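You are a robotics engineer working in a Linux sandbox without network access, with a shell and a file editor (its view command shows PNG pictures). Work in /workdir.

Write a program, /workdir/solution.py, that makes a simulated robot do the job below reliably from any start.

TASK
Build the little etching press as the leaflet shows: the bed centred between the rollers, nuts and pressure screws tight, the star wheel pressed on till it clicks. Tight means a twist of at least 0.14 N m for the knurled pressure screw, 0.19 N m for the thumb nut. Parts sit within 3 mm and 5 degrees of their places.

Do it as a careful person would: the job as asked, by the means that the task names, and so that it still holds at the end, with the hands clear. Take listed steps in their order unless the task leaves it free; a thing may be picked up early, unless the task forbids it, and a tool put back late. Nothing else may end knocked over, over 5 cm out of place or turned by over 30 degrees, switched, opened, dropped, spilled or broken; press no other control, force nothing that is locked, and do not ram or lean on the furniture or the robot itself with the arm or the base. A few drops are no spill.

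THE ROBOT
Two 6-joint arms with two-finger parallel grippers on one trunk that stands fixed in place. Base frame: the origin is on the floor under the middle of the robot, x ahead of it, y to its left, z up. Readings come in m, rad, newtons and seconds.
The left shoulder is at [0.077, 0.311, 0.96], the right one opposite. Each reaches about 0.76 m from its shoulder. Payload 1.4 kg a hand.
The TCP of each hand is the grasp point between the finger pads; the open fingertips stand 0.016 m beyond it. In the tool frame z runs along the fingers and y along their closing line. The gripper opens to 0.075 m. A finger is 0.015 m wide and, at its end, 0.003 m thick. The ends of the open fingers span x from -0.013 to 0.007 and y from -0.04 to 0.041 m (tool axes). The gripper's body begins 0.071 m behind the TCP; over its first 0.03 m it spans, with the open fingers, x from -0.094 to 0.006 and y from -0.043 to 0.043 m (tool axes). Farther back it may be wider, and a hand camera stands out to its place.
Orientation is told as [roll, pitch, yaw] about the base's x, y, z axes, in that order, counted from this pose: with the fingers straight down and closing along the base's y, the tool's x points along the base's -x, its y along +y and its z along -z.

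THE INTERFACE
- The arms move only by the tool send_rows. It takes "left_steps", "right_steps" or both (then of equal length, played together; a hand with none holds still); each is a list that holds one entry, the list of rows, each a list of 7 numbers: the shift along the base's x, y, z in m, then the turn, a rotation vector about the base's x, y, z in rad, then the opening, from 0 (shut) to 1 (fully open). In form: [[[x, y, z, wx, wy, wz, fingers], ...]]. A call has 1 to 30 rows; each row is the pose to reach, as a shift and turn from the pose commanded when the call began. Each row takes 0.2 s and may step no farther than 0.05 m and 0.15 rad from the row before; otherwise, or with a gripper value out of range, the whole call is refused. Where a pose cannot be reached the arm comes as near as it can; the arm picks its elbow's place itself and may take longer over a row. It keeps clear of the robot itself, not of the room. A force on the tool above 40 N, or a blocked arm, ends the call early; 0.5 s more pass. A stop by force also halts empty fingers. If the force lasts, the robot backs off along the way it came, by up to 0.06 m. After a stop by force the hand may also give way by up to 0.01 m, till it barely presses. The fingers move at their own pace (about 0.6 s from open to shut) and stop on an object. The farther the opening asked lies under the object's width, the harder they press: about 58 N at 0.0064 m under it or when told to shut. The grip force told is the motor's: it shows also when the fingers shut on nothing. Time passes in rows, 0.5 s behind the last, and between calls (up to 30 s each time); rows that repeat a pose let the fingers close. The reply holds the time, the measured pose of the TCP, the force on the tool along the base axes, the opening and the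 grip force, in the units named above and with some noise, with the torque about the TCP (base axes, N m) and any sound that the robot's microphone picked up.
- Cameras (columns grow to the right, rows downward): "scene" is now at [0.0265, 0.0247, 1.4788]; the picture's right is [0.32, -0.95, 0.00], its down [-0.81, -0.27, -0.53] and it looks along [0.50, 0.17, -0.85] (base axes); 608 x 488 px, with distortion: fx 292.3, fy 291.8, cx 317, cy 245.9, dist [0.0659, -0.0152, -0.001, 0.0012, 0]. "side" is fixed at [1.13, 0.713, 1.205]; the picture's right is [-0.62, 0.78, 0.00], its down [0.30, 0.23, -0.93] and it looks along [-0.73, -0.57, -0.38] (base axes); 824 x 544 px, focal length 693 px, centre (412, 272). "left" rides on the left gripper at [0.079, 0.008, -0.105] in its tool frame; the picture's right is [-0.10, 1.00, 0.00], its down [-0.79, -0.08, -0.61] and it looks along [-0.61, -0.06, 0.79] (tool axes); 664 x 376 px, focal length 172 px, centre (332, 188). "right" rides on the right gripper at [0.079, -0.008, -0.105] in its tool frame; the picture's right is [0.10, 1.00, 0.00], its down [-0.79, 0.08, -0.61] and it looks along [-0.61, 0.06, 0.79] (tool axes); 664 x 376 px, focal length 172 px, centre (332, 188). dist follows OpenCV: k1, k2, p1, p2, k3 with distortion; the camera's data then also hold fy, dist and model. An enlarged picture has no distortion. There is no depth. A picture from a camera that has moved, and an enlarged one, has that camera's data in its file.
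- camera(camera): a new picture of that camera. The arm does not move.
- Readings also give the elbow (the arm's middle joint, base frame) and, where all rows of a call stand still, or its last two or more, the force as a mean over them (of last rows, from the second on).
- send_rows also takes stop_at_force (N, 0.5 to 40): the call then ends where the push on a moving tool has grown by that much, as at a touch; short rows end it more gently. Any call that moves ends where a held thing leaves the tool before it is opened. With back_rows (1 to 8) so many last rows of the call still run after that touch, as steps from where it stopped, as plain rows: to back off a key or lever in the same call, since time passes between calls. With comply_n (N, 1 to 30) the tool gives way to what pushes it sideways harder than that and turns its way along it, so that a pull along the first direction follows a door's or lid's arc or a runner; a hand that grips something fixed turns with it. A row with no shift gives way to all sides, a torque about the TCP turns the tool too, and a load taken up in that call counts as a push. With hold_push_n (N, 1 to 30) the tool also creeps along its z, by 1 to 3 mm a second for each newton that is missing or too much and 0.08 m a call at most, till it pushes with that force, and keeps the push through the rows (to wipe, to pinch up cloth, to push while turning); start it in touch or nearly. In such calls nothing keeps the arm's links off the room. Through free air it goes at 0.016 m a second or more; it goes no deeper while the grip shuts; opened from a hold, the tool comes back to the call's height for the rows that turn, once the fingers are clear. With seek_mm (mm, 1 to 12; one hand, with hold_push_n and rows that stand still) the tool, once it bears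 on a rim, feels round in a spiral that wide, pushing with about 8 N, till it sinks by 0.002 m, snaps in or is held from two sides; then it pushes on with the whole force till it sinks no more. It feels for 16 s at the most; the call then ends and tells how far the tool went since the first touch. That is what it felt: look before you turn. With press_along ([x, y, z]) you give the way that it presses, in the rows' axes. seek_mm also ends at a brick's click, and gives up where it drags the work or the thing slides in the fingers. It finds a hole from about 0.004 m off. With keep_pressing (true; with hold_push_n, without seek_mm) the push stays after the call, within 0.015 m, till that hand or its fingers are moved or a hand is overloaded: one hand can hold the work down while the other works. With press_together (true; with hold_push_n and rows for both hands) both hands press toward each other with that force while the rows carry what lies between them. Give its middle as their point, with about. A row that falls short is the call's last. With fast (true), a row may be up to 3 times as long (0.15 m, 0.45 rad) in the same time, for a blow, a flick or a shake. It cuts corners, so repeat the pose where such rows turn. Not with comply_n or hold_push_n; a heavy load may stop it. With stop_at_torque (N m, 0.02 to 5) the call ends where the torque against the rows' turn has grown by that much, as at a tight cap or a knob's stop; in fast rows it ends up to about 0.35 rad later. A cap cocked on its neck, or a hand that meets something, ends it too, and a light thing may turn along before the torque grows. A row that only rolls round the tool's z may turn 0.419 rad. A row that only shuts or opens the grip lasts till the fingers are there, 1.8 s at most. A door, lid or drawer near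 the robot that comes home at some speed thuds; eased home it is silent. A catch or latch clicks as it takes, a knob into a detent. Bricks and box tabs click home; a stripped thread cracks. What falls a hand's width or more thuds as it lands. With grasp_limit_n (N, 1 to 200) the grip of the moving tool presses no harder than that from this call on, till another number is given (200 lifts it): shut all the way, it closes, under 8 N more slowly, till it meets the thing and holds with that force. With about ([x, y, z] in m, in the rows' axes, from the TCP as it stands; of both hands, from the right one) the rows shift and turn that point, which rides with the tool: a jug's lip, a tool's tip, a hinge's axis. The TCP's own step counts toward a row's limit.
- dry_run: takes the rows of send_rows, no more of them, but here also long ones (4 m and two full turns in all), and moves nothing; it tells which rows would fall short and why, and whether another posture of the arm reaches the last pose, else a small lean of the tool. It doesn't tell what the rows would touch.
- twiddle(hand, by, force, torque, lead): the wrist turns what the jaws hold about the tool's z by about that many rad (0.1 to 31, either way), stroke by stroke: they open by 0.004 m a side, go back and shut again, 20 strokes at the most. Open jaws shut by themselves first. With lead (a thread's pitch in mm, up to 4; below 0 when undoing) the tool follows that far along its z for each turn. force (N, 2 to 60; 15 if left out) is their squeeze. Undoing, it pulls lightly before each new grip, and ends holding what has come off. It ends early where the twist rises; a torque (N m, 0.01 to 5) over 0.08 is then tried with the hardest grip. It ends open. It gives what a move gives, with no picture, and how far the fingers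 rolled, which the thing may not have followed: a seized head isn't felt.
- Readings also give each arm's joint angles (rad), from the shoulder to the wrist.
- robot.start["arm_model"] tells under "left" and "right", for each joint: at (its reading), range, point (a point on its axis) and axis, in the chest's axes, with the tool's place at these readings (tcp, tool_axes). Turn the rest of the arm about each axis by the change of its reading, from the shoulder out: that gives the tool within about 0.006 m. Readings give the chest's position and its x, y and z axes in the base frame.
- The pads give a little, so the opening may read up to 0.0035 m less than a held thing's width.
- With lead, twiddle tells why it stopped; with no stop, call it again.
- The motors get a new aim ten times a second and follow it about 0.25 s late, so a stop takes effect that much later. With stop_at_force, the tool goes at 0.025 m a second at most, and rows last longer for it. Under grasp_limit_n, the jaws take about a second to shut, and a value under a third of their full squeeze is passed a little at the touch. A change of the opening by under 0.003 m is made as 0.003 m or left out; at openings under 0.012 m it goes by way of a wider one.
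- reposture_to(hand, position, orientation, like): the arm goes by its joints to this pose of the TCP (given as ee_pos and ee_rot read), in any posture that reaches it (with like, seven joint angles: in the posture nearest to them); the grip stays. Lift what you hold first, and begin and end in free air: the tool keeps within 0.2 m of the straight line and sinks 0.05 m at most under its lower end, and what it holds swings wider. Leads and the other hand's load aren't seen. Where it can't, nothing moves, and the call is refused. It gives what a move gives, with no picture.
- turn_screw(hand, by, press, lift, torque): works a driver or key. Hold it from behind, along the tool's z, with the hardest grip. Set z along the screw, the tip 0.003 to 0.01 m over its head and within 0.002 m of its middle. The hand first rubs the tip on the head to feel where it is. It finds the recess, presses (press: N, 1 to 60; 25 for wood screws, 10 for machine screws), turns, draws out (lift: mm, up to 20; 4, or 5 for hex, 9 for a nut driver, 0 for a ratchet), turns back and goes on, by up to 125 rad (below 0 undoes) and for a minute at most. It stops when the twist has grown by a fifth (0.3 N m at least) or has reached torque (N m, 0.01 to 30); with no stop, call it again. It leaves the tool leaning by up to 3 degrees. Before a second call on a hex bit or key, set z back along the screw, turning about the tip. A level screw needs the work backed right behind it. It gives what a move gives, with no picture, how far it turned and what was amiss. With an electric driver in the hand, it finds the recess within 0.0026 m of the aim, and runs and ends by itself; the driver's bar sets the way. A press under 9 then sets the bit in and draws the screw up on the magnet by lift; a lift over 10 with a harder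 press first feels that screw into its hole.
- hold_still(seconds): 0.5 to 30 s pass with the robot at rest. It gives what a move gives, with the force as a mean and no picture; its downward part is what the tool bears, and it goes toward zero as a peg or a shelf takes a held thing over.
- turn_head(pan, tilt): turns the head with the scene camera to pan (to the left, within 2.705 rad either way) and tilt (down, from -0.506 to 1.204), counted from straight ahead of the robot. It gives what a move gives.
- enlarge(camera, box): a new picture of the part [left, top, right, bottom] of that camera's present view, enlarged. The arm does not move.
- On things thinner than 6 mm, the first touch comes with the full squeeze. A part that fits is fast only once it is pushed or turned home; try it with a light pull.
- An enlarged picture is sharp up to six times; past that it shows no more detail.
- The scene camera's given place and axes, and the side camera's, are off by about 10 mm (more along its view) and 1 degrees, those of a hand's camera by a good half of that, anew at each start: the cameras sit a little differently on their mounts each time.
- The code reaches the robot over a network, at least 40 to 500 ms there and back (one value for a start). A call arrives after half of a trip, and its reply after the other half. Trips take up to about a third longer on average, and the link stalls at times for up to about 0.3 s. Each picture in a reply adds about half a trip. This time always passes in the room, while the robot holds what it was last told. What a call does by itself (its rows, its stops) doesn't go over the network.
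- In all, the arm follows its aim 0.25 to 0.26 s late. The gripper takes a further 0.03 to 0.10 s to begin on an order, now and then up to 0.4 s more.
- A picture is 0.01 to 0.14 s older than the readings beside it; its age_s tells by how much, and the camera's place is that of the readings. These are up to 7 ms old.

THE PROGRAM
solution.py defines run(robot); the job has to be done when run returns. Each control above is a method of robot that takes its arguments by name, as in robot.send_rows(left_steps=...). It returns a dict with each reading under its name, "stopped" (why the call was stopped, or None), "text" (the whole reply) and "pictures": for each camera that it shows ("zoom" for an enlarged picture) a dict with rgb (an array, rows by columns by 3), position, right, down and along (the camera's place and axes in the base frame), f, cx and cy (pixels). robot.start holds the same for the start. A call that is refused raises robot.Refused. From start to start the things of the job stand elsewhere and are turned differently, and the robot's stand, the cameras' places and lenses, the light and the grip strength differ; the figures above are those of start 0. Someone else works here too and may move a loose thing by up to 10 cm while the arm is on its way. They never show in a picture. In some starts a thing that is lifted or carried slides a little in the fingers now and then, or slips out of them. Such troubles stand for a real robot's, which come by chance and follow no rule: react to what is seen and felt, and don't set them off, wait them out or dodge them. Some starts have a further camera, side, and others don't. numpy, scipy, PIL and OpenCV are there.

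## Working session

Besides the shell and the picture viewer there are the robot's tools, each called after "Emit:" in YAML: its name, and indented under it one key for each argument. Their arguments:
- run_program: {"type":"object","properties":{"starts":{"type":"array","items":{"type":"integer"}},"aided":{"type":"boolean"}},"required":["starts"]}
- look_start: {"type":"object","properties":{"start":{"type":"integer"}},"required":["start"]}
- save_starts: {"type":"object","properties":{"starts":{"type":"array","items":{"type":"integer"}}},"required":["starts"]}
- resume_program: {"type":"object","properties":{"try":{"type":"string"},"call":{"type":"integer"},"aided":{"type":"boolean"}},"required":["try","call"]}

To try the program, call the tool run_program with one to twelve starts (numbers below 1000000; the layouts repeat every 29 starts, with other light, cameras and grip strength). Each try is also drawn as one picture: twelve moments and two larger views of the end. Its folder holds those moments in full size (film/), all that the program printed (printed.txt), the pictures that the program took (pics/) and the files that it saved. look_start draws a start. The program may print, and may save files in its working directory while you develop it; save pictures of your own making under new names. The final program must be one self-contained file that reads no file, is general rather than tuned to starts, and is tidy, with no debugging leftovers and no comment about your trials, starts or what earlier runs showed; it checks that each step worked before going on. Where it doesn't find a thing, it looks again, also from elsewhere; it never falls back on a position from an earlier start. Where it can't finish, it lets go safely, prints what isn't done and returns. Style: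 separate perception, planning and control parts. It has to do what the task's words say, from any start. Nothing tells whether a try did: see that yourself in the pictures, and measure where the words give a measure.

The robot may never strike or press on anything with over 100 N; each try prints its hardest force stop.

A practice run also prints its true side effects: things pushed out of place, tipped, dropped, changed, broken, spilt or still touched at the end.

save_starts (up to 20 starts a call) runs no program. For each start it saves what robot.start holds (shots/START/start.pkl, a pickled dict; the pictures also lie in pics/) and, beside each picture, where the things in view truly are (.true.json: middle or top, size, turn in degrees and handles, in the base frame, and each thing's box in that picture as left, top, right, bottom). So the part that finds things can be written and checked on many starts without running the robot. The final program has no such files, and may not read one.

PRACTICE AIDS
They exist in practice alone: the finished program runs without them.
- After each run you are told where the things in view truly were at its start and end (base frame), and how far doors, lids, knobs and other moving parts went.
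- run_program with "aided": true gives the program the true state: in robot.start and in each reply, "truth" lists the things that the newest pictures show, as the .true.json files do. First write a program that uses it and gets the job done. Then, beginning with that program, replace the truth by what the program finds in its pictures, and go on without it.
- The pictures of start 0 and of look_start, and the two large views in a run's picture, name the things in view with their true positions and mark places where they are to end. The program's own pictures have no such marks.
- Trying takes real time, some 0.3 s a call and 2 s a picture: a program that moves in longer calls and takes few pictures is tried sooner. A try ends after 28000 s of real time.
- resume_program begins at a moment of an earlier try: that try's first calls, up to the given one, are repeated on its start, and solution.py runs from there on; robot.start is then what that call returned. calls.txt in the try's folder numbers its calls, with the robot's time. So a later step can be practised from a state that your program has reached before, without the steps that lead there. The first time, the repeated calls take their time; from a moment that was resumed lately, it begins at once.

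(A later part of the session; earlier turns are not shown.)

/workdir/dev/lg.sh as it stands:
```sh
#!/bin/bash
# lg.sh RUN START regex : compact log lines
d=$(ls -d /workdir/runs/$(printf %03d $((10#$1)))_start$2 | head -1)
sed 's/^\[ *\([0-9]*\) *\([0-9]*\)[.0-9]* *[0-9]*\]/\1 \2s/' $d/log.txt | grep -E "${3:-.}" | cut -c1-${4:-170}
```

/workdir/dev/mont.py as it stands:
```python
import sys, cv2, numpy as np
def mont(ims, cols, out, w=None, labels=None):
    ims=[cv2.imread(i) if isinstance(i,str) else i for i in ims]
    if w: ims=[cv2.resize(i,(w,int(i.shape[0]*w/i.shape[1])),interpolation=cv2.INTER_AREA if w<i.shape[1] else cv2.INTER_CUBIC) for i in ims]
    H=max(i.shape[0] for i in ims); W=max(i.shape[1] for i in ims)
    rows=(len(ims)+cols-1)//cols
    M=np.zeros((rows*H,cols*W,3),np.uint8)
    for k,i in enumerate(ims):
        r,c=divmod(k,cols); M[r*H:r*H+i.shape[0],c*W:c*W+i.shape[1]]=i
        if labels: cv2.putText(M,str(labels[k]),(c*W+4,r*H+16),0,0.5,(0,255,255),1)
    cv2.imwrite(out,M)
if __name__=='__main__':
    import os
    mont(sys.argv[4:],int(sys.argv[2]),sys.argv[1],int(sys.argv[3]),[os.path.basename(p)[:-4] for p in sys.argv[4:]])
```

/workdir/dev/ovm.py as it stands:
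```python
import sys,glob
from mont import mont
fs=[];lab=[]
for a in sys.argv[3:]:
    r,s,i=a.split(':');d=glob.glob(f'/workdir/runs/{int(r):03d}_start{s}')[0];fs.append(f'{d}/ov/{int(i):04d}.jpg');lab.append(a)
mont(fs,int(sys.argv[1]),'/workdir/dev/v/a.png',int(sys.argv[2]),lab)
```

Emit:
run_program:
  starts: [3,6,12,24]

```text
start 3: the program ran to its end; ended at 557 s after 375 calls; force stops 0; side effects: none; picture: runs/055_start3/film.png
truly, at the start (base frame, m): press stand middle [0.565, 0.089, 0.825], turned 79.0 degrees; long drive roller middle [0.343, 0.442, 0.765], turned -6.0 degrees; short pressure roller middle [0.42, 0.433, 0.765], turned 155.0 degrees; press bed middle [0.48, 0.281, 0.751], turned -99.0 degrees; bearing block middle [0.371, 0.142, 0.754], turned -155.0 degrees; bridge middle [0.541, 0.412, 0.748], turned 116.0 degrees; bearing block middle [0.684, -0.164, 0.754], turned 66.0 degrees; bridge middle [0.69, 0.28, 0.748], turned -136.0 degrees; knurled pressure screw middle [0.601, -0.246, 0.768], turned -58.0 degrees; thumb nut middle [0.341, -0.133, 0.747], turned -110.0 degrees; thumb nut middle [0.322, -0.19, 0.747], turned -122.0 degrees; knurled pressure screw middle [0.633, -0.297, 0.768], turned -58.0 degrees; thumb nut middle [0.35, -0.244, 0.747], turned -53.0 degrees; thumb nut middle [0.432, -0.265, 0.747], turned -86.0 degrees; star wheel middle [0.475, -0.106, 0.754], turned -78.0 degrees; roller cradle middle [0.383, 0.443, 0.747], turned -106.0 degrees
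truly, at the end (base frame, m):

start 6: the program ran to its end; ended at 314 s after 248 calls; force stops 0; side effects: none; picture: runs/055_start6/film.png
truly, at the start (base frame, m): press stand middle [0.445, 0.034, 0.825], turned -93.0 degrees; long drive roller middle [0.483, 0.375, 0.765], turned 24.0 degrees; short pressure roller middle [0.554, 0.404, 0.765], turned -176.0 degrees; press bed middle [0.448, 0.214, 0.751], turned -84.0 degrees; bearing block middle [0.374, -0.081, 0.754], turned -96.0 degrees; bridge middle [0.643, 0.162, 0.748], turned -162.0 degrees; bearing block middle [0.399, -0.412, 0.754], turned 57.0 degrees; bridge middle [0.686, 0.287, 0.748], turned 111.0 degrees; knurled pressure screw middle [0.519, -0.319, 0.768], turned -70.0 degrees; thumb nut middle [0.43, -0.195, 0.747], turned -113.0 degrees; thumb nut middle [0.438, -0.26, 0.747], turned -77.0 degrees; knurled pressure screw middle [0.54, -0.375, 0.768], turned -70.0 degrees; thumb nut middle [0.321, -0.222, 0.747], turned -73.0 degrees; thumb nut middle [0.37, -0.296, 0.747], turned -93.0 degrees; star wheel middle [0.552, -0.176, 0.754], turned -35.0 degrees; roller cradle middle [0.517, 0.395, 0.747], turned -76.0 degrees
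truly, at the end (base frame, m): press stand middle [0.445, 0.034, 0.825], turned -93.0 degrees; long drive roller middle [0.483, 0.375, 0.765], turned 24.0 degrees; short pressure roller middle [0.554, 0.404, 0.765], turned -176.0 degrees; press bed middle [0.448, 0.214, 0.751], turned -84.0 degrees; bearing block middle [0.374, -0.081, 0.754], turned -96.0 degrees; bridge middle [0.597, 0.112, 0.748], turned -120.0 degrees; bearing block middle [0.445, -0.328, 0.754], turned -28.0 degrees; bridge middle [0.686, 0.287, 0.748], turned 111.0 degrees; knurled pressure screw middle [0.519, -0.319, 0.768], turned -70.0 degrees; thumb nut middle [0.43, -0.195, 0.747], turned -113.0 degrees; thumb nut middle [0.438, -0.26, 0.747], turned -77.0 degrees; knurled pressure screw middle [0.54, -0.375, 0.768], turned -70.0 degrees; thumb nut middle [0.321, -0.222, 0.747], turned -73.0 degrees; thumb nut middle [0.37, -0.296, 0.747], turned -93.0 degrees; star wheel middle [0.511, -0.145, 0.754], turned -93.0 degrees; screw holder middle [0.529, -0.347, 0.75], turned -70.0 degrees

start 12: the program ran to its end; ended at 612 s after 423 calls; force stops 0; side effects: none; picture: runs/055_start12/film.png
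truly, at the start (base frame, m): press stand middle [0.56, 0.033, 0.825], turned 93.0 degrees; long drive roller middle [0.344, 0.372, 0.765], turned 8.0 degrees; short pressure roller middle [0.42, 0.381, 0.765], turned 169.0 degrees; press bed middle [0.486, 0.192, 0.751], turned -96.0 degrees; bearing block middle [0.534, -0.338, 0.754], turned 172.0 degrees; bridge middle [0.674, 0.351, 0.748], turned -143.0 degrees; bearing block middle [0.39, -0.098, 0.754], turned -33.0 degrees; bridge middle [0.538, 0.359, 0.748], turned 20.0 degrees; knurled pressure screw middle [0.643, -0.287, 0.768], turned -80.0 degrees; thumb nut middle [0.399, -0.193, 0.747], turned -16.0 degrees; thumb nut middle [0.316, -0.24, 0.747], turned -89.0 degrees; knurled pressure screw middle [0.654, -0.346, 0.768], turned -80.0 degrees; thumb nut middle [0.419, -0.378, 0.747], turned -102.0 degrees; thumb nut middle [0.373, -0.267, 0.747], turned 9.0 degrees; star wheel middle [0.532, -0.143, 0.754], turned -45.0 degrees; roller cradle middle [0.382, 0.383, 0.747], turned -92.0 degrees
truly, at the end (base frame, m): press stand middle [0.56, 0.033, 0.825], turned 93.0 degrees; long drive roller middle [0.344, 0.372, 0.765], turned 8.0 degrees; short pressure roller middle [0.42, 0.381, 0.765], turned 169.0 degrees; press bed middle [0.486, 0.192, 0.751], turned -96.0 degrees; bearing block middle [0.534, -0.338, 0.754], turned 172.0 degrees; bridge middle [0.676, 0.35, 0.748], turned -144.0 degrees; bearing block middle [0.336, -0.086, 0.754], turned 149.0 degrees; bridge middle [0.579, 0.405, 0.748], turned 119.0 degrees; knurled pressure screw middle [0.643, -0.287, 0.768], turned -80.0 degrees; thumb nut middle [0.402, -0.192, 0.747], turned -15.0 degrees; thumb nut middle [0.358, 0.037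, 0.747], turned -49.0 degrees; knurled pressure screw middle [0.654, -0.346, 0.768], turned -80.0 degrees; thumb nut middle [0.408, -0.39, 0.747], turned -97.0 degrees; thumb nut middle [0.301, -0.294, 0.747], turned 12.0 degrees; star wheel middle [0.425, -0.331, 0.754], turned -135.0 degrees; roller cradle middle [0.382, 0.383, 0.747], turned -92.0 degrees

start 24: the program ran to its end; ended at 634 s after 328 calls; force stops 0; side effects: none; picture: runs/055_start24/film.png
truly, at the start (base frame, m): press stand middle [0.429, 0.033, 0.825], turned -96.0 degrees; long drive roller middle [0.363, 0.347, 0.765], turned 31.0 degrees; short pressure roller middle [0.43, 0.386, 0.765], turned -168.0 degrees; press bed middle [0.479, 0.19, 0.751], turned -90.0 degrees; bearing block middle [0.513, -0.397, 0.754], turned -109.0 degrees; bridge middle [0.635, 0.364, 0.748], turned 92.0 degrees; bearing block middle [0.357, -0.197, 0.754], turned -180.0 degrees; bridge middle [0.668, 0.204, 0.748], turned 26.0 degrees; knurled pressure screw middle [0.611, -0.315, 0.768], turned -81.0 degrees; thumb nut middle [0.412, -0.132, 0.747], turned -76.0 degrees; thumb nut middle [0.494, -0.247, 0.747], turned -84.0 degrees; knurled pressure screw middle [0.62, -0.374, 0.768], turned -81.0 degrees; thumb nut middle [0.427, -0.194, 0.747], turned 5.0 degrees; thumb nut middle [0.365, -0.277, 0.747], turned -111.0 degrees; star wheel middle [0.621, -0.159, 0.754], turned -49.0 degrees; roller cradle middle [0.394, 0.372, 0.747], turned -69.0 degrees
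truly, at the end (base frame, m):
```

```bash
cd /workdir; for s in 3 6 12 24; do echo "== $s"; dev/lg.sh 55 $s "TOPPLE|NOW|STATE|MISHAP|ASKEW|NOPLAN|righting|width|SHORT" 80 | sed 's/^[0-9]* [0-9]*s //; s/\(width 0.[0-9]*\).*/\1/' | paste -sd'|'; done
```

```text
== 3
TOPPLE star wheel [0.0, 115.0, 0.0] 0 True|width 0.007|MISHAP the star wheel did not stay where it was put|NOW star wheel 1|STATE star wheel 1 [488.92, -199.12, 763.52]|righting 64.000 0 now|width 0.014|MISHAP the star wheel did not stay where it was put|STATE star wheel 0 [462.76, -189.66, 738.99]|TOPPLE bridge [76.0, 0.0, 0.0] 24 True|width 0.021|NOW bridge 2|TOPPLE bridge [150.0, 0.0, 0.0] 40 False|NOW bridge 2|STATE bridge 0 [551.84, 411.82, 740.32]|TOPPLE bearing block [0.0, 76.0, 0.0] 0 True|width 0.022|NOW bearing block 2|STATE bearing block 2 [347.31, 71.69, 752.42]|righting 14.000 0 later|width 0.027|STATE bearing block 2 [367.87, 68.93, 752.7]|width 0.022|STATE bearing block 0 [361.59, 80.09, 740.55]|TOPPLE thumb nut [0.0, 80.0, 0.0] 0 True|width 0.024|NOW thumb nut 2|TOPPLE thumb nut [0.0, 150.0, 0.0] 40 True|width 0.024|NOW thumb nut 3|STATE thumb nut 3 [399.65, 83.1, 755.47]|righting 103.000 0 now|MISHAP the thumb nut is not where it was|STATE thumb nut 3 [399.92, 83.18, 755.06]|righting 103.000 0 now|MISHAP the thumb nut is not where it was|STATE thumb nut 3 [399.6, 83.17, 755.55]|righting 103.000 0 now|MISHAP the thumb nut is not where it was|STATE thumb nut 3 [399.9, 83.22, 754.99]|righting 103.000 0 now|MISHAP the thumb nut is not where it was|STATE thumb nut 3 [399.66, 83.13, 755.46]|righting 103.000 0 now|MISHAP the thumb nut is not where it was|STATE thumb nut 3 [399.58, 83.17, 755.6]|righting 103.000 0 now|MISHAP the thumb nut is not where it was
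== 6
TOPPLE star wheel [0.0, 115.0, 0.0] 0 True|width 0.007|MISHAP the star wheel did not stay where it was put|NOW star wheel 1|STATE star wheel 1 [508.37, -198.94, 764.93]|righting 64.000 0 now|width 0.007|MISHAP the star wheel did not stay where it was put|STATE star wheel 0 [496.75, -156.14, 740.0]|TOPPLE bridge [76.0, 0.0, 0.0] 24 True|width 0.021|NOW bridge 0|STATE bridge 0 [683.14, 271.06, 741.76]|TOPPLE bearing block [0.0, 76.0, 0.0] 0 True|width 0.022|NOW bearing block 2|STATE bearing block 2 [397.11, -390.75, 753.75]|righting 14.000 0 later|width 0.022|STATE bearing block 2 [395.45, -367.3, 756.31]|width 0.022|STATE bearing block 0 [420.97, -340.12, 744.33]|TOPPLE thumb nut [0.0, 80.0, 0.0] 0 True|MISHAP the hand does not get to the thumb nut|NOW thumb nut 0|TOPPLE thumb nut [0.0, 150.0, 0.0] 40 False|NOW thumb nut 0|STATE thumb nut 0 [298.89, -229.09, 734.16]
== 12
TOPPLE star wheel [0.0, 115.0, 0.0] 0 True|width 0.007|MISHAP the star wheel did not stay where it was put|NOW star wheel 1|STATE star wheel 1 [441.33, -328.23, 763.64]|righting 64.000 0 now|width 0.007|MISHAP the star wheel is not in the hand|STATE star wheel 1 [416.14, -331.65, 761.17]|righting 64.000 0 now|width 0.007|MISHAP the star wheel did not stay where it was put|STATE star wheel 0 [434.38, -326.01, 736.22]|TOPPLE bridge [76.0, 0.0, 0.0] 24 True|width 0.021|MISHAP the left arm was stopped on its way: stopped in row 6 (left hand|NOW bridge 1|STATE bridge 1 [640.29, 432.71, 748.88]|ASKEW True|width 0.015|STATE bridge 1 [582.12, 408.17, 753.2]|righting 38.000 0 later|righting 38.000 12 now|width 0.014|MISHAP the bridge did not stay where it was put|STATE bridge 0 [580.61, 411.26, 737.7]|TOPPLE bearing block [0.0, 76.0, 0.0] 0 True|width 0.022|NOW bearing block 2|STATE bearing block 2 [450.51,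 -243.82, 750.43]|width 0.022|STATE bearing block 0 [341.86, -81.62, 740.76]|TOPPLE thumb nut [0.0, 80.0, 0.0] 0 True|width 0.024|NOW thumb nut 2|TOPPLE thumb nut [0.0, 150.0, 0.0] 24 True|width 0.024|MISHAP the thumb nut did not stay where it was put|NOW thumb nut 3|STATE thumb nut 3 [377.13, 67.25, 752.77]|righting 103.000 0 now|width 0.024|STATE thumb nut 2 [348.39, 37.9, 751.69]|righting 14.000 0 later|width 0.024|STATE thumb nut 2 [366.13, 50.61, 750.16]|righting 14.000 0 now|width 0.024|STATE thumb nut 0 [310.07, -290.04, 736.42]
== 24
TOPPLE star wheel [0.0, 115.0, 0.0] 0 True|width 0.007|MISHAP the star wheel did not stay where it was put|NOW star wheel 1|STATE star wheel 1 [490.3, -139.67, 764.3]|righting 64.000 0 now|width 0.014|MISHAP the star wheel did not stay where it was put|STATE star wheel 0 [475.73, -145.38, 739.45]|TOPPLE bridge [76.0, 0.0, 0.0] 24 True|width 0.021|MISHAP the bridge did not stay where it was put|NOW bridge 0|STATE bridge 0 [639.16, 337.74, 740.88]|TOPPLE bearing block [0.0, 76.0, 0.0] 0 True|width 0.022|NOW bearing block 2|STATE bearing block 2 [547.3, -87.73, 753.09]|righting 14.000 0 later|width 0.022|STATE bearing block 2 [479.92, -333.09, 757.06]|righting 14.000 0 now|width 0.022|STATE bearing block 0 [477.19, -323.03, 743.0]|TOPPLE thumb nut [0.0, 80.0, 0.0] 0 True|width 0.024|NOW thumb nut 2|TOPPLE thumb nut [0.0, 150.0, 0.0] 0 True|width 0.024|NOW thumb nut 3|STATE thumb nut 3 [403.92, -235.95, 753.81]|righting 103.000 0 now|width 0.024|STATE thumb nut 2 [389.04, -233.55, 753.91]|righting 14.000 0 later|width 0.024|STATE thumb nut 2 [396.45, -231.07, 753.61]|righting 14.000 0 now|width 0.024|STATE thumb nut 0 [400.72, -239.62, 736.58]
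```

```bash
cd /workdir; cat dev/flags.txt; ls runs | tail -20; wc -l src/*.py
```

```text
released exp
053_start134
053_start135
053_start136
053_start137
053_start138
053_start139
053_start140
053_start141
053_start142
053_start143
053_start144
053_start145
054_start12
054_start27
054_start3
054_start6
055_start12
055_start24
055_start3
055_start6
     8 src/_head.py
   218 src/a_geometry.py
   106 src/b_mesh.py
   228 src/c_parts.py
   183 src/d_edges.py
    75 src/e_calibration.py
   150 src/f_bench.py
   352 src/g_eyes.py
   143 src/h_room.py
   390 src/i_plans.py
   160 src/k_arm.py
   354 src/l_worker.py
   223 src/m_threads.py
   107 src/n_wheel.py
   149 src/o_job.py
  2846 total
```

```bash
cd /workdir; dev/lg.sh 55 3 | tail -80
```

```text
309 459s lying 177 scene thumb nut r0 0.60 e16 f1858 [397.2, 82.7, 739.9] 0.0
309 459s lying 178 scene thumb nut r0 0.63 e20 f1858 [398.1, 82.9, 738.4] 0.0
309 459s lying 179 scene thumb nut r42 0.62 e17 f1858 [397.5, 89.3, 742.9] -94.1
309 459s lying 180 scene thumb nut r90 0.56 e12 f1858 [407.8, 85.9, 750.5] -164.2
309 459s lying 181 scene thumb nut r179 0.74 e47 f1858 [399.6, 83.2, 755.5] 180.0
309 459s ADDED thumb nut [399.6, 83.17, 755.55] [0.0, 179.0, 0.0] 0.742
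310 459s lying 182 scene screw holder r0 0.93 e119 f1866 [614.5, -271.0, 740.9] 121.9
311 459s lying 183 scene roller cradle r0 0.74 e153 f1869 [381.5, 444.4, 739.0] 163.9
311 459s STATE thumb nut 3 [399.6, 83.17, 755.55]
311 459s righting 103.000 0 now
311 459s TRANSFER thumb nut left 1.200 makeshift [0.4, 0.13] tilt 135.000
313 471s lying 184 left thumb nut r179 0.90 e36 f500 [399.0, 83.6, 753.9] 180.0
314 473s take 0.022 [-0.0, 1.0, -0.6, 1.0, -0.1, -1.0] [-0.3, -0.1, 0.2]
315 473s close 185 left thumb nut 0.54 n30 f685 [1.0, 0.9, -1.9, 2.2, -0.2, -12.5]
318 478s take 0.000 [0.0, -0.2, -0.7, -0.6, -3.2, -2.1] [0.2, -1.5, 0.6]
319 478s close 186 left thumb nut 0.00 n0 f786 None
320 478s lying 187 left thumb nut r0 0.00 e-0 f609 [377.1, 84.6, 740.7] 0.0
320 478s lying 188 left thumb nut r42 0.48 e6 f609 [366.8, 82.1, 742.0] -171.7
320 478s lying 189 left thumb nut r90 0.54 e22 f609 [358.9, 97.2, 759.9] -91.2
320 478s MISHAP the thumb nut is not where it was
324 486s track 190 scene 0.79 n748 f1157 innov [0.0, 0.0, -0.0, 0.0, 0.0, 0.0] resid [-0.0, 0.0, -0.0, 0.0, 0.0, 0.0]
328 486s lying 191 scene thumb nut r0 0.61 e17 f1858 [397.3, 82.8, 739.7] 0.0
328 486s lying 192 scene thumb nut r0 0.69 e25 f1858 [397.5, 82.8, 739.1] 0.0
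328 486s lying 193 scene thumb nut r42 0.60 e15 f1858 [396.8, 89.2, 743.9] -90.7
328 486s lying 194 scene thumb nut r90 0.58 e14 f1858 [408.0, 81.9, 751.0] 178.2
328 486s lying 195 scene thumb nut r179 0.73 e44 f1858 [399.9, 83.2, 755.0] 180.0
328 486s ADDED thumb nut [399.9, 83.22, 754.99] [0.0, 179.0, 0.0] 0.731
329 486s lying 196 scene screw holder r0 0.93 e119 f1866 [614.6, -271.1, 740.8] 121.9
330 486s lying 197 scene roller cradle r0 0.75 e158 f1869 [381.5, 444.3, 739.0] 163.9
330 486s STATE thumb nut 3 [399.9, 83.22, 754.99]
330 486s righting 103.000 0 now
330 486s TRANSFER thumb nut left 1.200 makeshift [0.4, 0.13] tilt 135.000
332 498s lying 198 left thumb nut r179 0.89 e35 f492 [398.1, 83.0, 753.9] 180.0
333 500s take 0.022 [1.1, 2.3, -1.1, -5.5, 4.4, 1.0] [-0.6, 0.1, 1.9]
334 500s close 199 left thumb nut 0.46 n21 f695 None
335 500s lying 200 left thumb nut r179 0.61 e3 f543 [413.9, 86.5, 751.3] 180.0
335 500s lying 201 left thumb nut r179 0.50 e1 f543 [417.3, 89.5, 750.7] 180.0
335 500s lying 202 left thumb nut r0 0.00 e-0 f543 [382.4, 83.4, 740.7] 0.0
335 500s MISHAP the thumb nut is not where it was
339 509s track 203 scene 0.80 n748 f1157 innov [0.0, 0.0, -0.0, 0.0, 0.0, 0.0] resid [-0.0, 0.0, -0.0, 0.0, 0.0, 0.0]
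343 509s lying 204 scene thumb nut r0 0.72 e29 f1858 [397.0, 82.8, 740.2] 0.0
343 509s lying 205 scene thumb nut r0 0.61 e16 f1858 [398.9, 83.0, 736.6] 0.0
343 509s lying 206 scene thumb nut r42 0.65 e22 f1858 [404.3, 83.7, 740.8] -171.5
343 509s lying 207 scene thumb nut r90 0.59 e15 f1858 [407.9, 86.1, 750.2] -163.3
343 509s lying 208 scene thumb nut r179 0.75 e48 f1858 [399.5, 83.1, 755.7] 180.0
343 509s lying 209 scene thumb nut r179 0.73 e45 f1858 [399.7, 83.1, 755.5] 180.0
343 509s ADDED thumb nut [399.66, 83.13, 755.46] [0.0, 179.0, 0.0] 0.735
344 509s lying 210 scene screw holder r0 0.94 e121 f1866 [614.6, -271.1, 740.8] 121.9
345 509s lying 211 scene roller cradle r0 0.75 e159 f1869 [381.5, 444.3, 739.0] 163.9
345 509s STATE thumb nut 3 [399.66, 83.13, 755.46]
345 509s righting 103.000 0 now
345 509s TRANSFER thumb nut left 1.200 makeshift [0.4, 0.13] tilt 135.000
347 521s lying 212 left thumb nut r179 0.89 e33 f491 [398.9, 83.0, 753.5] 180.0
348 523s take 0.022 [-1.3, -0.4, 0.4, 0.0, -2.4, -3.6] [0.0, -0.6, 0.5]
349 523s close 213 left thumb nut 0.00 n0 f670 None
350 523s lying 214 left thumb nut r0 0.00 e-0 f523 [382.5, 83.1, 740.7] 0.0
350 523s MISHAP the thumb nut is not where it was
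354 531s track 215 scene 0.79 n748 f1157 innov [0.0, 0.0, -0.0, 0.0, 0.0, -0.0] resid [-0.0, 0.0, -0.0, 0.0, 0.0, -0.0]
358 531s lying 216 scene thumb nut r0 0.68 e24 f1858 [397.2, 82.7, 739.9] 0.0
358 531s lying 217 scene thumb nut r0 0.59 e15 f1858 [400.3, 83.3, 734.2] 0.0
358 531s lying 218 scene thumb nut r42 0.64 e21 f1858 [404.0, 83.8, 741.2] -170.4
358 531s lying 219 scene thumb nut r90 0.55 e11 f1858 [408.2, 85.2, 750.1] -167.8
358 531s lying 220 scene thumb nut r179 0.76 e48 f1858 [399.6, 83.2, 755.6] 180.0
358 531s ADDED thumb nut [399.58, 83.17, 755.6] [0.0, 179.0, 0.0] 0.757
359 531s lying 221 scene screw holder r0 0.94 e121 f1866 [614.6, -271.1, 740.8] 121.9
360 531s lying 222 scene roller cradle r0 0.75 e159 f1869 [381.5, 444.4, 739.0] 163.9
360 531s STATE thumb nut 3 [399.58, 83.17, 755.6]
360 531s righting 103.000 0 now
360 531s TRANSFER thumb nut left 1.200 makeshift [0.4, 0.13] tilt 135.000
362 543s lying 223 left thumb nut r179 0.89 e40 f480 [398.6, 82.9, 753.8] 180.0
363 545s take 0.022 [0.5, 0.6, -0.1, -0.2, -0.8, 2.0] [0.6, -0.4, 1.5]
364 545s close 224 left thumb nut 0.28 n15 f686 None
365 545s lying 225 left thumb nut r0 0.00 e-0 f535 [382.5, 83.2, 740.7] 0.0
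365 545s MISHAP the thumb nut is not where it was
369 554s track 226 scene 0.80 n748 f1157 innov [0.0, -0.0, -0.0, -0.0, 0.0, 0.0] resid [-0.0, -0.0, -0.0, -0.0, 0.0, -0.0]
373 554s lying 227 scene thumb nut r0 0.73 e30 f1858 [397.1, 82.8, 740.1] 0.0
373 554s lying 228 scene thumb nut r179 0.75 e48 f1858 [399.4, 83.2, 755.8] 180.0
373 554s ADDED thumb nut [399.45, 83.15, 755.81] [0.0, 179.0, 0.0] 0.753
374 554s lying 229 scene screw holder r0 0.92 e117 f1866 [614.6, -271.1, 740.8] 121.9
375 554s lying 230 scene roller cradle r0 0.75 e158 f1869 [381.5, 444.3, 739.0] 163.9
```

```bash
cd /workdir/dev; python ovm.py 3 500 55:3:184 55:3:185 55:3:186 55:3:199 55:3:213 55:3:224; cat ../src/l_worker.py
```

```text
# ======================================================================================
# Control: taking parts and seating them
# ======================================================================================
class Mishap(Exception):
    """A move that did not work out."""


ENTRY_GAP, SUNK, HARDEST_GRIP = 0.0035, 0.0035, 200
LEANS = (0, -0.6, 0.6, -1, 1)
SEATED_PLAY = variances([0.002] * 3, [0.02] * 3)
PICK_SLACK = slackness((1, 1, 1), (2, 2, 2))
WEIGHTS = {DRIVE_ROLLER: 2.6, PRESSURE_ROLLER: 2.6, BED: 1.5}


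class Worker:
    """The robot's two arms and its eyes at the bench."""

    def __init__(self, robot):
        self.calibration = Calibration(robot.start)
        self.bench = Bench(self.calibration)
        self.eyes = Eyes(robot, self.calibration, self.bench)
        self.arms = {hand: Arm(robot, hand, self.calibration) for hand in HANDS}
        left, right = self.arms.values()
        left.other, right.other = right, left
        left.anchor_both()

    @property
    def chains(self):
        return {hand: arm.chain for hand, arm in self.arms.items()}

    def move(self, arm, goal, opening=None, spare=0.0):
        """Goes to a posture, over the things on the table."""
        balls = hand_balls(arm.hand, max(arm.width, opening or 0))
        if arm.held:
            balls = np.concatenate([balls, solid_balls(placed_solids(arm.held.kind, arm.grip))])
        climbs = (0.6, 0.4, 0.2, 0) if arm.held and arm.held.kind in (BLOCK, NUT) else (0,)
        path = self.bench.room().route(arm.chain, arm.q, goal, balls + [0, 0, 0, spare], climbs)
        if not arm.glide(path, opening=opening):
            raise Mishap(f"the {arm.hand} arm was stopped on its way: {arm.stopped}")

    def park(self, arm):
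        if np.abs(arm.q - parked(arm.chain)).max() > 0.15:
            self.move(arm, parked(arm.chain))

    def park_both(self):
        for arm in self.arms.values():
            self.park(arm)

    def travel(self, arm, goal, opening=None, spare=0.0):
        """Moves one arm to the work once the other is out of the way."""
        self.park(arm.other)
        self.move(arm, goal, opening, spare)

    def prepare(self):
        """Finds the stand, learns the errors of arms and cameras from views of it, and finds the parts."""
        bench, eyes = self.bench, self.eyes
        for arm in self.arms.values():
            arm.glide(densified(arm.chain, [arm.q, parked(arm.chain)], 0.01))
        eyes.turn_head(0.1, 1.0)
        if not eyes.find_stand():
            raise Mishap("the stand is not in sight")
        for arm in self.arms.values():
            views = viewpoints(arm.chain, self.calibration.mount(arm.hand), bench.room(),
                               apply(bench.stand, STAND.middle), (0.27, 0.33), bench.table + 0.21)
            for q, opening in zip(varied(views, arm.q, 6), (0.075, 0.055, 0.035, 0.02, 0.045, 0.075)):
                self.travel(arm, q, opening, 0.015)
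                eyes.track_fingers(arm)
                eyes.track_stand(eyes.shot_of(arm, STAND, bench.stand, 0.02))
            self.park(arm)
        self.calibration.pin_stand()
        self.look_round()

    def look_round(self):
        """With the arms out of sight, brings the bench up to date from the head."""
        eyes = self.eyes
        self.park_both()
        if eyes.follow_stand(None) is None and not eyes.find_stand_again():
            raise Mishap("the stand is not in sight")
        shots = eyes.overview()
        eyes.drop_moved(shots)
        eyes.add_missing(None, shots)
        eyes.add_carriers()
        self.bench.note_ground()

    def face(self, arm, target):
        """Brings the camera of an empty hand to where it has a good view of a point; tells whether it could."""
        q = None if arm.held else lookout(self.bench, arm.chain, self.calibration.mount(arm.hand), target)
        if q is not None:
            self.travel(arm, q, FULL_OPENING, 0.01)
        return q is not None

    def look_into(self, seat):
        """Looks from the head and from the hands for a lost part in a seat; gives its pose on the stand, or None."""
        for arm in (None, *self.arms.values()):
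            if arm is None or self.face(arm, apply(self.bench.stand @ seat.at, seat.kind.bounds[-1] * EZ)):
                height = self.eyes.in_seat(arm, seat)
                if height is not None:
                    return moved(seat.at, height * seat.out)
        return None

    def search(self):
        """Looks with the hands' cameras for the parts that are lacking, first behind the stand."""
        bench = self.bench
        targets = [apply(bench.stand, point) for point in ((0.17, 0, 0), (0.1, 0.14, 0), (0.1, -0.14, 0))]
        targets += [(x, y, bench.table) for x, y in ((0.55, -0.3), (0.55, 0.35), (0.33, -0.1), (0.33, 0.2))]
        for target, arm in itertools.product(np.array(targets), self.arms.values()):
            if not bench.lacking():
                break
            if self.face(arm, target):
                shot = self.eyes.shot(arm, target + np.array(list(itertools.product((-0.12, 0.12), (-0.12, 0.12), [0]))))
                self.eyes.add_missing(arm, [shot])

    def recover(self):
        """After a mishap: lets go of what is not truly held, draws the hands away and looks again."""
        for arm in self.arms.values():
            if arm.held:
                arm.set_fingers(0.0)
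            if arm.held and arm.width < 0.004:
                self.bench.things.remove(arm.held)
                arm.held, arm.load = None, (np.zeros(3), 0.0)
            if arm.tool[2, 3] < self.bench.table + 0.25:
                arm.set_fingers(0.0 if arm.held else max(arm.width + RELEASE_SPARE, 0.03))
                arm.straight(arm.chain.tool(raised(arm.chain, arm.q, arm.tool[2, 3] + 0.03)), 0.01, free=False)
        self.look_round()

    def sees_grip(self, arm):
        return self.eyes.in_hand(arm, self.eyes.shot_of(arm, arm.held.kind, arm.tool @ arm.grip))

    def take(self, transfer):
        """Picks up a loose part; returns the arm that holds it."""
        arm, thing, grasp, kind = self.arms[transfer.hand], transfer.thing, transfer.grasp, transfer.thing.kind
        log('TRANSFER', kind.name, transfer.hand, transfer.worth, 'makeshift' * transfer.makeshift, None if transfer.spot is None else transfer.spot[:2, 3], 'tilt', math.acos(-transfer.grasp[2, 2]) / DEG)
        planned = thing.at @ grasp
        self.travel(arm, arm.chain.joints(moved(planned, PICK_HOVER * EZ)), transfer.opening)
        for height in (0.022, 0.0, 0.0):
            blind = self.bench.room([thing]).blinds(arm.tool)
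            confirmed = (blind or height == 0) and self.eyes.confirm(arm, thing)
            if not (confirmed or blind or self.eyes.relocate(arm, thing)):
                self.bench.things.remove(thing)
                raise Mishap(f"the {kind.name} is not where it was")
            grasp = min(thing.alike @ grasp, key=lambda g: apart(thing.at @ g, planned)[1])
            goal = moved(thing.at @ grasp, height * EZ)
            if apart(goal, planned)[1] > 0.25:
                raise Mishap(f"the {kind.name} does not lie as it seemed to")
            if apart(goal, arm.tool)[0] > 0.004:
                arm.straight(goal, 0.01)
            arm.settle(goal, PINCH, PICK_SLACK, 4 if height == 0 else 0)
            log('take',height,(pose_twist(inverse(goal)@arm.tool)*1000).round(1),arm.force)
        if norm(apply(goal, PINCH) - apply(arm.tool, PINCH)) > 0.006:
            raise Mishap(f"the hand does not get to the {kind.name}")
        arm.set_fingers(0.0, grasp_limit_n=HARDEST_GRIP)
        log('width',arm.width,arm.force)
        least, most = (0.004, 0.04) if transfer.makeshift else (kind.width - 0.005, kind.width + 0.003)
        if not least < arm.width < most:
            raise Mishap(f"the fingers missed the {kind.name}")
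        arm.held, arm.grip, thing.carried = thing, inverse(arm.tool) @ thing.at, True
        arm.load = apply(arm.grip, kind.middle), WEIGHTS.get(kind, 0.0)
        goal = moved(arm.tool, PICK_HOVER * EZ)
        arm.straight(goal, 0.01)
        log('lifted',(pose_twist(inverse(goal)@arm.tool)*1000).round(1),arm.force,arm.moment,(arm.q-arm.chain.joints(goal))*1000)
        if arm.width < 0.004 or not self.sees_grip(arm) and not transfer.makeshift:
            raise Mishap(f"the {kind.name} is not in the hand")
        return arm

    def set_down(self, arm, spot):
        """Leaves the held part at a spot on the table."""
        kind = arm.held.kind
        goal = leaving_pose(self.bench.room(), arm.chain, spot, arm.held.alike @ inverse(arm.grip), arm.width)
        if goal is None:
            raise Mishap(f"the {kind.name} has slid in the fingers")
        self.travel(arm, arm.chain.joints(moved(goal, PICK_HOVER * EZ)))
        arm.straight(moved(goal, 0.006 * EZ), 0.01)
        arm.straight(moved(goal, -0.004 * EZ), 0.004, free=False)
        log('down',(pose_twist(inverse(goal)@arm.tool)*1000).round(1),arm.force)
        finger_under = abs(arm.tool[2, 1]) > 0.5
        thing = self.release(arm, PICK_HOVER * (-arm.tool[:3, 2] if finger_under else EZ))
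        thing.at, thing.rest = spot, min(kind.rests, key=lambda rest: abs(rest.axes[2, 2] - spot[2, 2]) + rest.lift)
        if not (self.bench.room([thing]).blinds(arm.tool) or self.eyes.relocate(arm, thing, 0.02)):
            self.bench.things.remove(thing)
            raise Mishap(f"the {kind.name} did not stay where it was put")

    def seen_stand(self, arm):
        stand = self.eyes.follow_stand(arm)
        if stand is None:
            raise Mishap("the stand is not where it was")
        return stand

    def sight(self, arm, seat, stand):
        """From one close picture the grip anew, and the stand's pose as it bears on the seat."""
        kind = seat.kind
        reach = np.maximum(np.abs(kind.bounds) * 1.3, 0.026) * np.sign(kind.bounds - kind.middle) * [1, 1, 0]
        around = apply(moved(stand @ seat.at, stand[:3, :3] @ seat.out * (seat.entry - 0.026)), reach)
        shot = self.eyes.shot(arm, np.concatenate([around, apply(arm.tool @ arm.grip, kind.bounds)]))
        if not self.eyes.in_hand(arm, shot):
            raise Mishap(f"the {kind.name} is not in the hand")
        shot.near[1] = kind.mesh.without_edges().at(inverse(self.calibration.mount(arm.hand)) @ arm.grip)
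        seen = self.eyes.stand_nearby(shot, stand)
        if seen is None:
            return self.seen_stand(arm)
        return self.eyes.studs(shot, seen) if kind is NUT else seen

    def line_up(self, arm, seat, turn, stand, aside=np.zeros(3)):
        """Brings the held part to just before the seat's entry; returns the stand's pose as seen from there."""
        for _ in range(5):
            stand = self.sight(arm, seat, stand)
            out, point = stand[:3, :3] @ seat.out, arm.grip[:3, 3]
            throat = moved(stand @ seat.at @ turn @ inverse(arm.grip), seat.throat * out + aside)
            before_it = seat.entry + ENTRY_GAP - seat.throat
            goal = arm.dipped(throat, point, -before_it) if seat.upright else moved(throat, before_it * out)
            log('line',rel(arm,seat,turn,stand,seat.entry+ENTRY_GAP))
            if not arm.reaches(goal):
                raise Mishap(f"the {seat.kind.name} has slid in the fingers")
            before = arm.tool
            if np.any(np.greater(apart(goal, arm.tool), (0.004, 0.15))):
                arm.straight(goal, 0.006 + 0.02 * apart(goal, arm.tool)[1])
            arm.settle(goal, point, slackness(*seat.slack, stand))
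            log('  ->',rel(arm,seat,turn,stand,seat.entry+ENTRY_GAP))
            if norm(apply(before, point) - apply(arm.tool, point)) < 0.0025:
                break
        return stand

    def offset(self, arm, seat, stand):
        return (arm.tool @ arm.grip - stand @ seat.at)[:3, 3]

    def height(self, arm, seat, stand):
        """How far the held part is from its seat, along the way there."""
        return self.offset(arm, seat, stand) @ stand[:3, :3] @ seat.out

    def depthward(self, arm):
        """The level direction along the hand camera's view, in which that measures worst."""
        return unit((arm.tool @ self.calibration.mount(arm.hand))[:3, 2] * [1, 1, 0])

    def asides(self, arm):
        """Shifts of the aim for one try after another."""
        deep = self.depthward(arm)
        return [(deep * far + np.cross(EZ, deep) * wide) / 1000 for far, wide in
                ((0, 0), (0, 0), (0, 0), (-0.9, 0), (0.9, 0), (0, 0.7), (0, -0.7), (-1.8, 0), (1.8, 0))]

    def bring(self, arm, seat):
        """Carries the held part to the seat's hover; returns the turn that it will sit in."""
        stand, turn = self.bench.stand, seating_turn(self.bench, arm.chain, seat, arm.grip)
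        if turn is None:
            raise Mishap(f"the {seat.kind.name} has slid in the fingers")
        goal = moved(stand @ seat.at @ turn @ inverse(arm.grip), stand[:3, :3] @ seat.out * seat.hover)
        self.travel(arm, arm.chain.joints(goal))
        return turn

    def coax(self, arm, seat, stand, height):
        """Bears on the held part, straight down and to either side; tells whether it sank below a height."""
        for lean in LEANS:
            if self.height(arm, seat, stand) > height:
                push = 3 * (lean * stand[:3, 0] - EZ)
                arm.press(moved(arm.tool, 0.0006 * push), arm.grip[:3, 3], push)
                log('coax', lean, self.height(arm, seat, stand) * 1000, arm.force)
        return self.height(arm, seat, stand) <= height

    def lower(self, arm, seat, turn, stand):
        """Lowers the held part in stages; tells whether it got as far as the hand can take it."""
        home, point = stand @ seat.at @ turn @ inverse(arm.grip), arm.grip[:3, 3]
        heights = np.arange(0, seat.fall + 0.011, 0.002)
        gaps_, _ = self.bench.room().clearance(arm.chain, arm.chain.joints(moved(home, heights[:, None] * EZ)),
                                               hand_balls(arm.hand, arm.width + RELEASE_SPARE))
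        last = max(heights[gaps_ < 0.001] + 0.002, default=0)
        drop = self.height(arm, seat, stand) - seat.throat + SUNK + 0.002
        arm.press(arm.dipped(arm.tool, point, drop), point, np.zeros(3), 4)
        log('dip',rel(arm,seat,turn,stand),arm.force)
        if not self.coax(arm, seat, stand, seat.throat - SUNK):
            return False
        for height in list(np.arange(seat.throat - 0.014, last + 0.008, -0.03)) + [last + 0.003]:
            arm.straight(moved(home, height * EZ), 0.005, free=False, stop_at_force=10)
            log('lower',height,rel(arm,seat,turn,stand),arm.force)
            if not self.coax(arm, seat, stand, min(height + 0.008, seat.throat - SUNK - 0.004)):
                return False
        if seat.kind is BED:
            arm.settle(arm.dipped(home, point, -0.003), point, slackness(*seat.slack, stand), 3)
            arm.press(arm.dipped(arm.tool, point, self.height(arm, seat, stand) + 0.001), point, np.zeros(3))
            log('bed',rel(arm,seat,turn,stand),arm.force)
        for force in (0, 2, 4):
            if self.height(arm, seat, stand) > last + 0.001:
                arm.press(moved(home, last * EZ), point, -force * EZ)
                log('press',force,rel(arm,seat,turn,stand),arm.force)
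        x, y, z = apply(inverse(stand @ seat.at), apply(arm.tool, point))
        return z < max(last, seat.fall) + 0.006 and math.hypot(x, y) < 0.007 and arm.width > seat.kind.width - 0.005

    def draw_back(self, arm, seat, stand):
        """Takes the held part out of the seat again, to a little before its entry; tells whether it came."""
        out = stand[:3, :3] @ seat.out
        arm.straight(moved(arm.tool, (seat.entry + 0.007 - self.height(arm, seat, stand)) * out), 0.008, free=False)
        log('drawn back', seat.kind.name, (self.height(arm, seat, stand) - seat.entry) * 1000)
        return self.height(arm, seat, stand) > seat.entry

    def release(self, arm, way):
        """Opens the fingers a little and draws the hand back by a shift."""
        thing, arm.held, arm.load = arm.held, None, (np.zeros(3), 0.0)
        thing.at, thing.carried, thing.rest = arm.tool @ arm.grip, False, thing.kind.rests[0]
        arm.follow([arm.q], free=False, hold=0)
        arm.set_fingers(max(arm.width, thing.kind.width * (thing.kind is WHEEL)) + RELEASE_SPARE + 0.001)
        arm.straight(moved(arm.tool, way), 0.012)
        return thing

    def set_in(self, arm, seat):
        """Lowers the held part into a seat where it rests by its weight."""
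        turn = self.bring(arm, seat)
        stand = self.seen_stand(arm)
        for aside in self.asides(arm)[1:]:
            stand = self.line_up(arm, seat, turn, stand, aside)
            if self.lower(arm, seat, turn, stand):
                break
            self.draw_back(arm, seat, stand)
        else:
            raise Mishap(f"the {seat.kind.name} does not go in")
        thing = self.release(arm, seat.hover * EZ)
        thing.at, thing.fitted = seat.at, True
        self.true_up(arm, thing, seat)

    def survey(self, arm, thing, seat):
        """Where a camera sees a fitted part and its seat; one that doesn't show counts as where it last was."""
        kind, stand = thing.kind, self.seen_stand(arm)
        home, slip = stand @ seat.at, 0.02 * (kind is BED)
        shot = self.eyes.shot_of(arm, kind, stand @ thing.at, 0.01 + slip / 2)
        at = self.eyes.closely(shot, kind.mesh, stand @ thing.at, SEATED_PLAY + variances([slip, 0, 0], [0] * 3),
                               shot.screen(self.bench, kind, home, [thing]), 0.012)
        log('seated', None if at is None else (pose_twist(inverse(home) @ at) * 1000).round(1))
        if at is not None:
            thing.at = pose(seat.at[:3, :3], apply(inverse(stand), at[:3, 3]))
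        return stand @ thing.at, home

    def true_up(self, arm, thing, seat):
        """While a part is seen to be off its seat, takes hold of it again and moves it there."""
        limits = [0.0016 if thing.kind is BED else 0.0035, 0.0035, 0.003]
        for _ in range(5):
            at, home = self.survey(arm, thing, seat)
            if (np.abs(apply(inverse(home), at[:3, 3])) < limits).all():
                thing.at = seat.at
                return
            transfer = regrasp(self.bench, self.chains, thing, at)
            if transfer is None:
                break
            arm = self.arms[transfer.hand]
            self.travel(arm, arm.chain.joints(moved(at @ transfer.grasp, PICK_HOVER * EZ)), transfer.opening)
            at, home = self.survey(arm, thing, seat)
            arm.straight(at @ transfer.grasp, 0.01)
            arm.settle(at @ transfer.grasp, PINCH, PICK_SLACK)
            arm.set_fingers(0.0, grasp_limit_n=HARDEST_GRIP)
            for force in (0, 1, 2, 4, 6):
                at, home = self.survey(arm, thing, seat)
                way = home[:3, :3] @ (apply(inverse(home), at[:3, 3]) * ([-1, 0, 0] if thing.kind is BED else -1))
                if norm(way) < 0.5 * limits[0]:
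                    break
                arm.press(moved(arm.tool, way), PINCH, force * unit(way))
            arm.follow([arm.q], free=False, hold=0)
            arm.set_fingers(transfer.opening)
            arm.straight(moved(arm.tool, PICK_HOVER * EZ), 0.012)
        raise Mishap(f"the {thing.kind.name} does not sit true")
```

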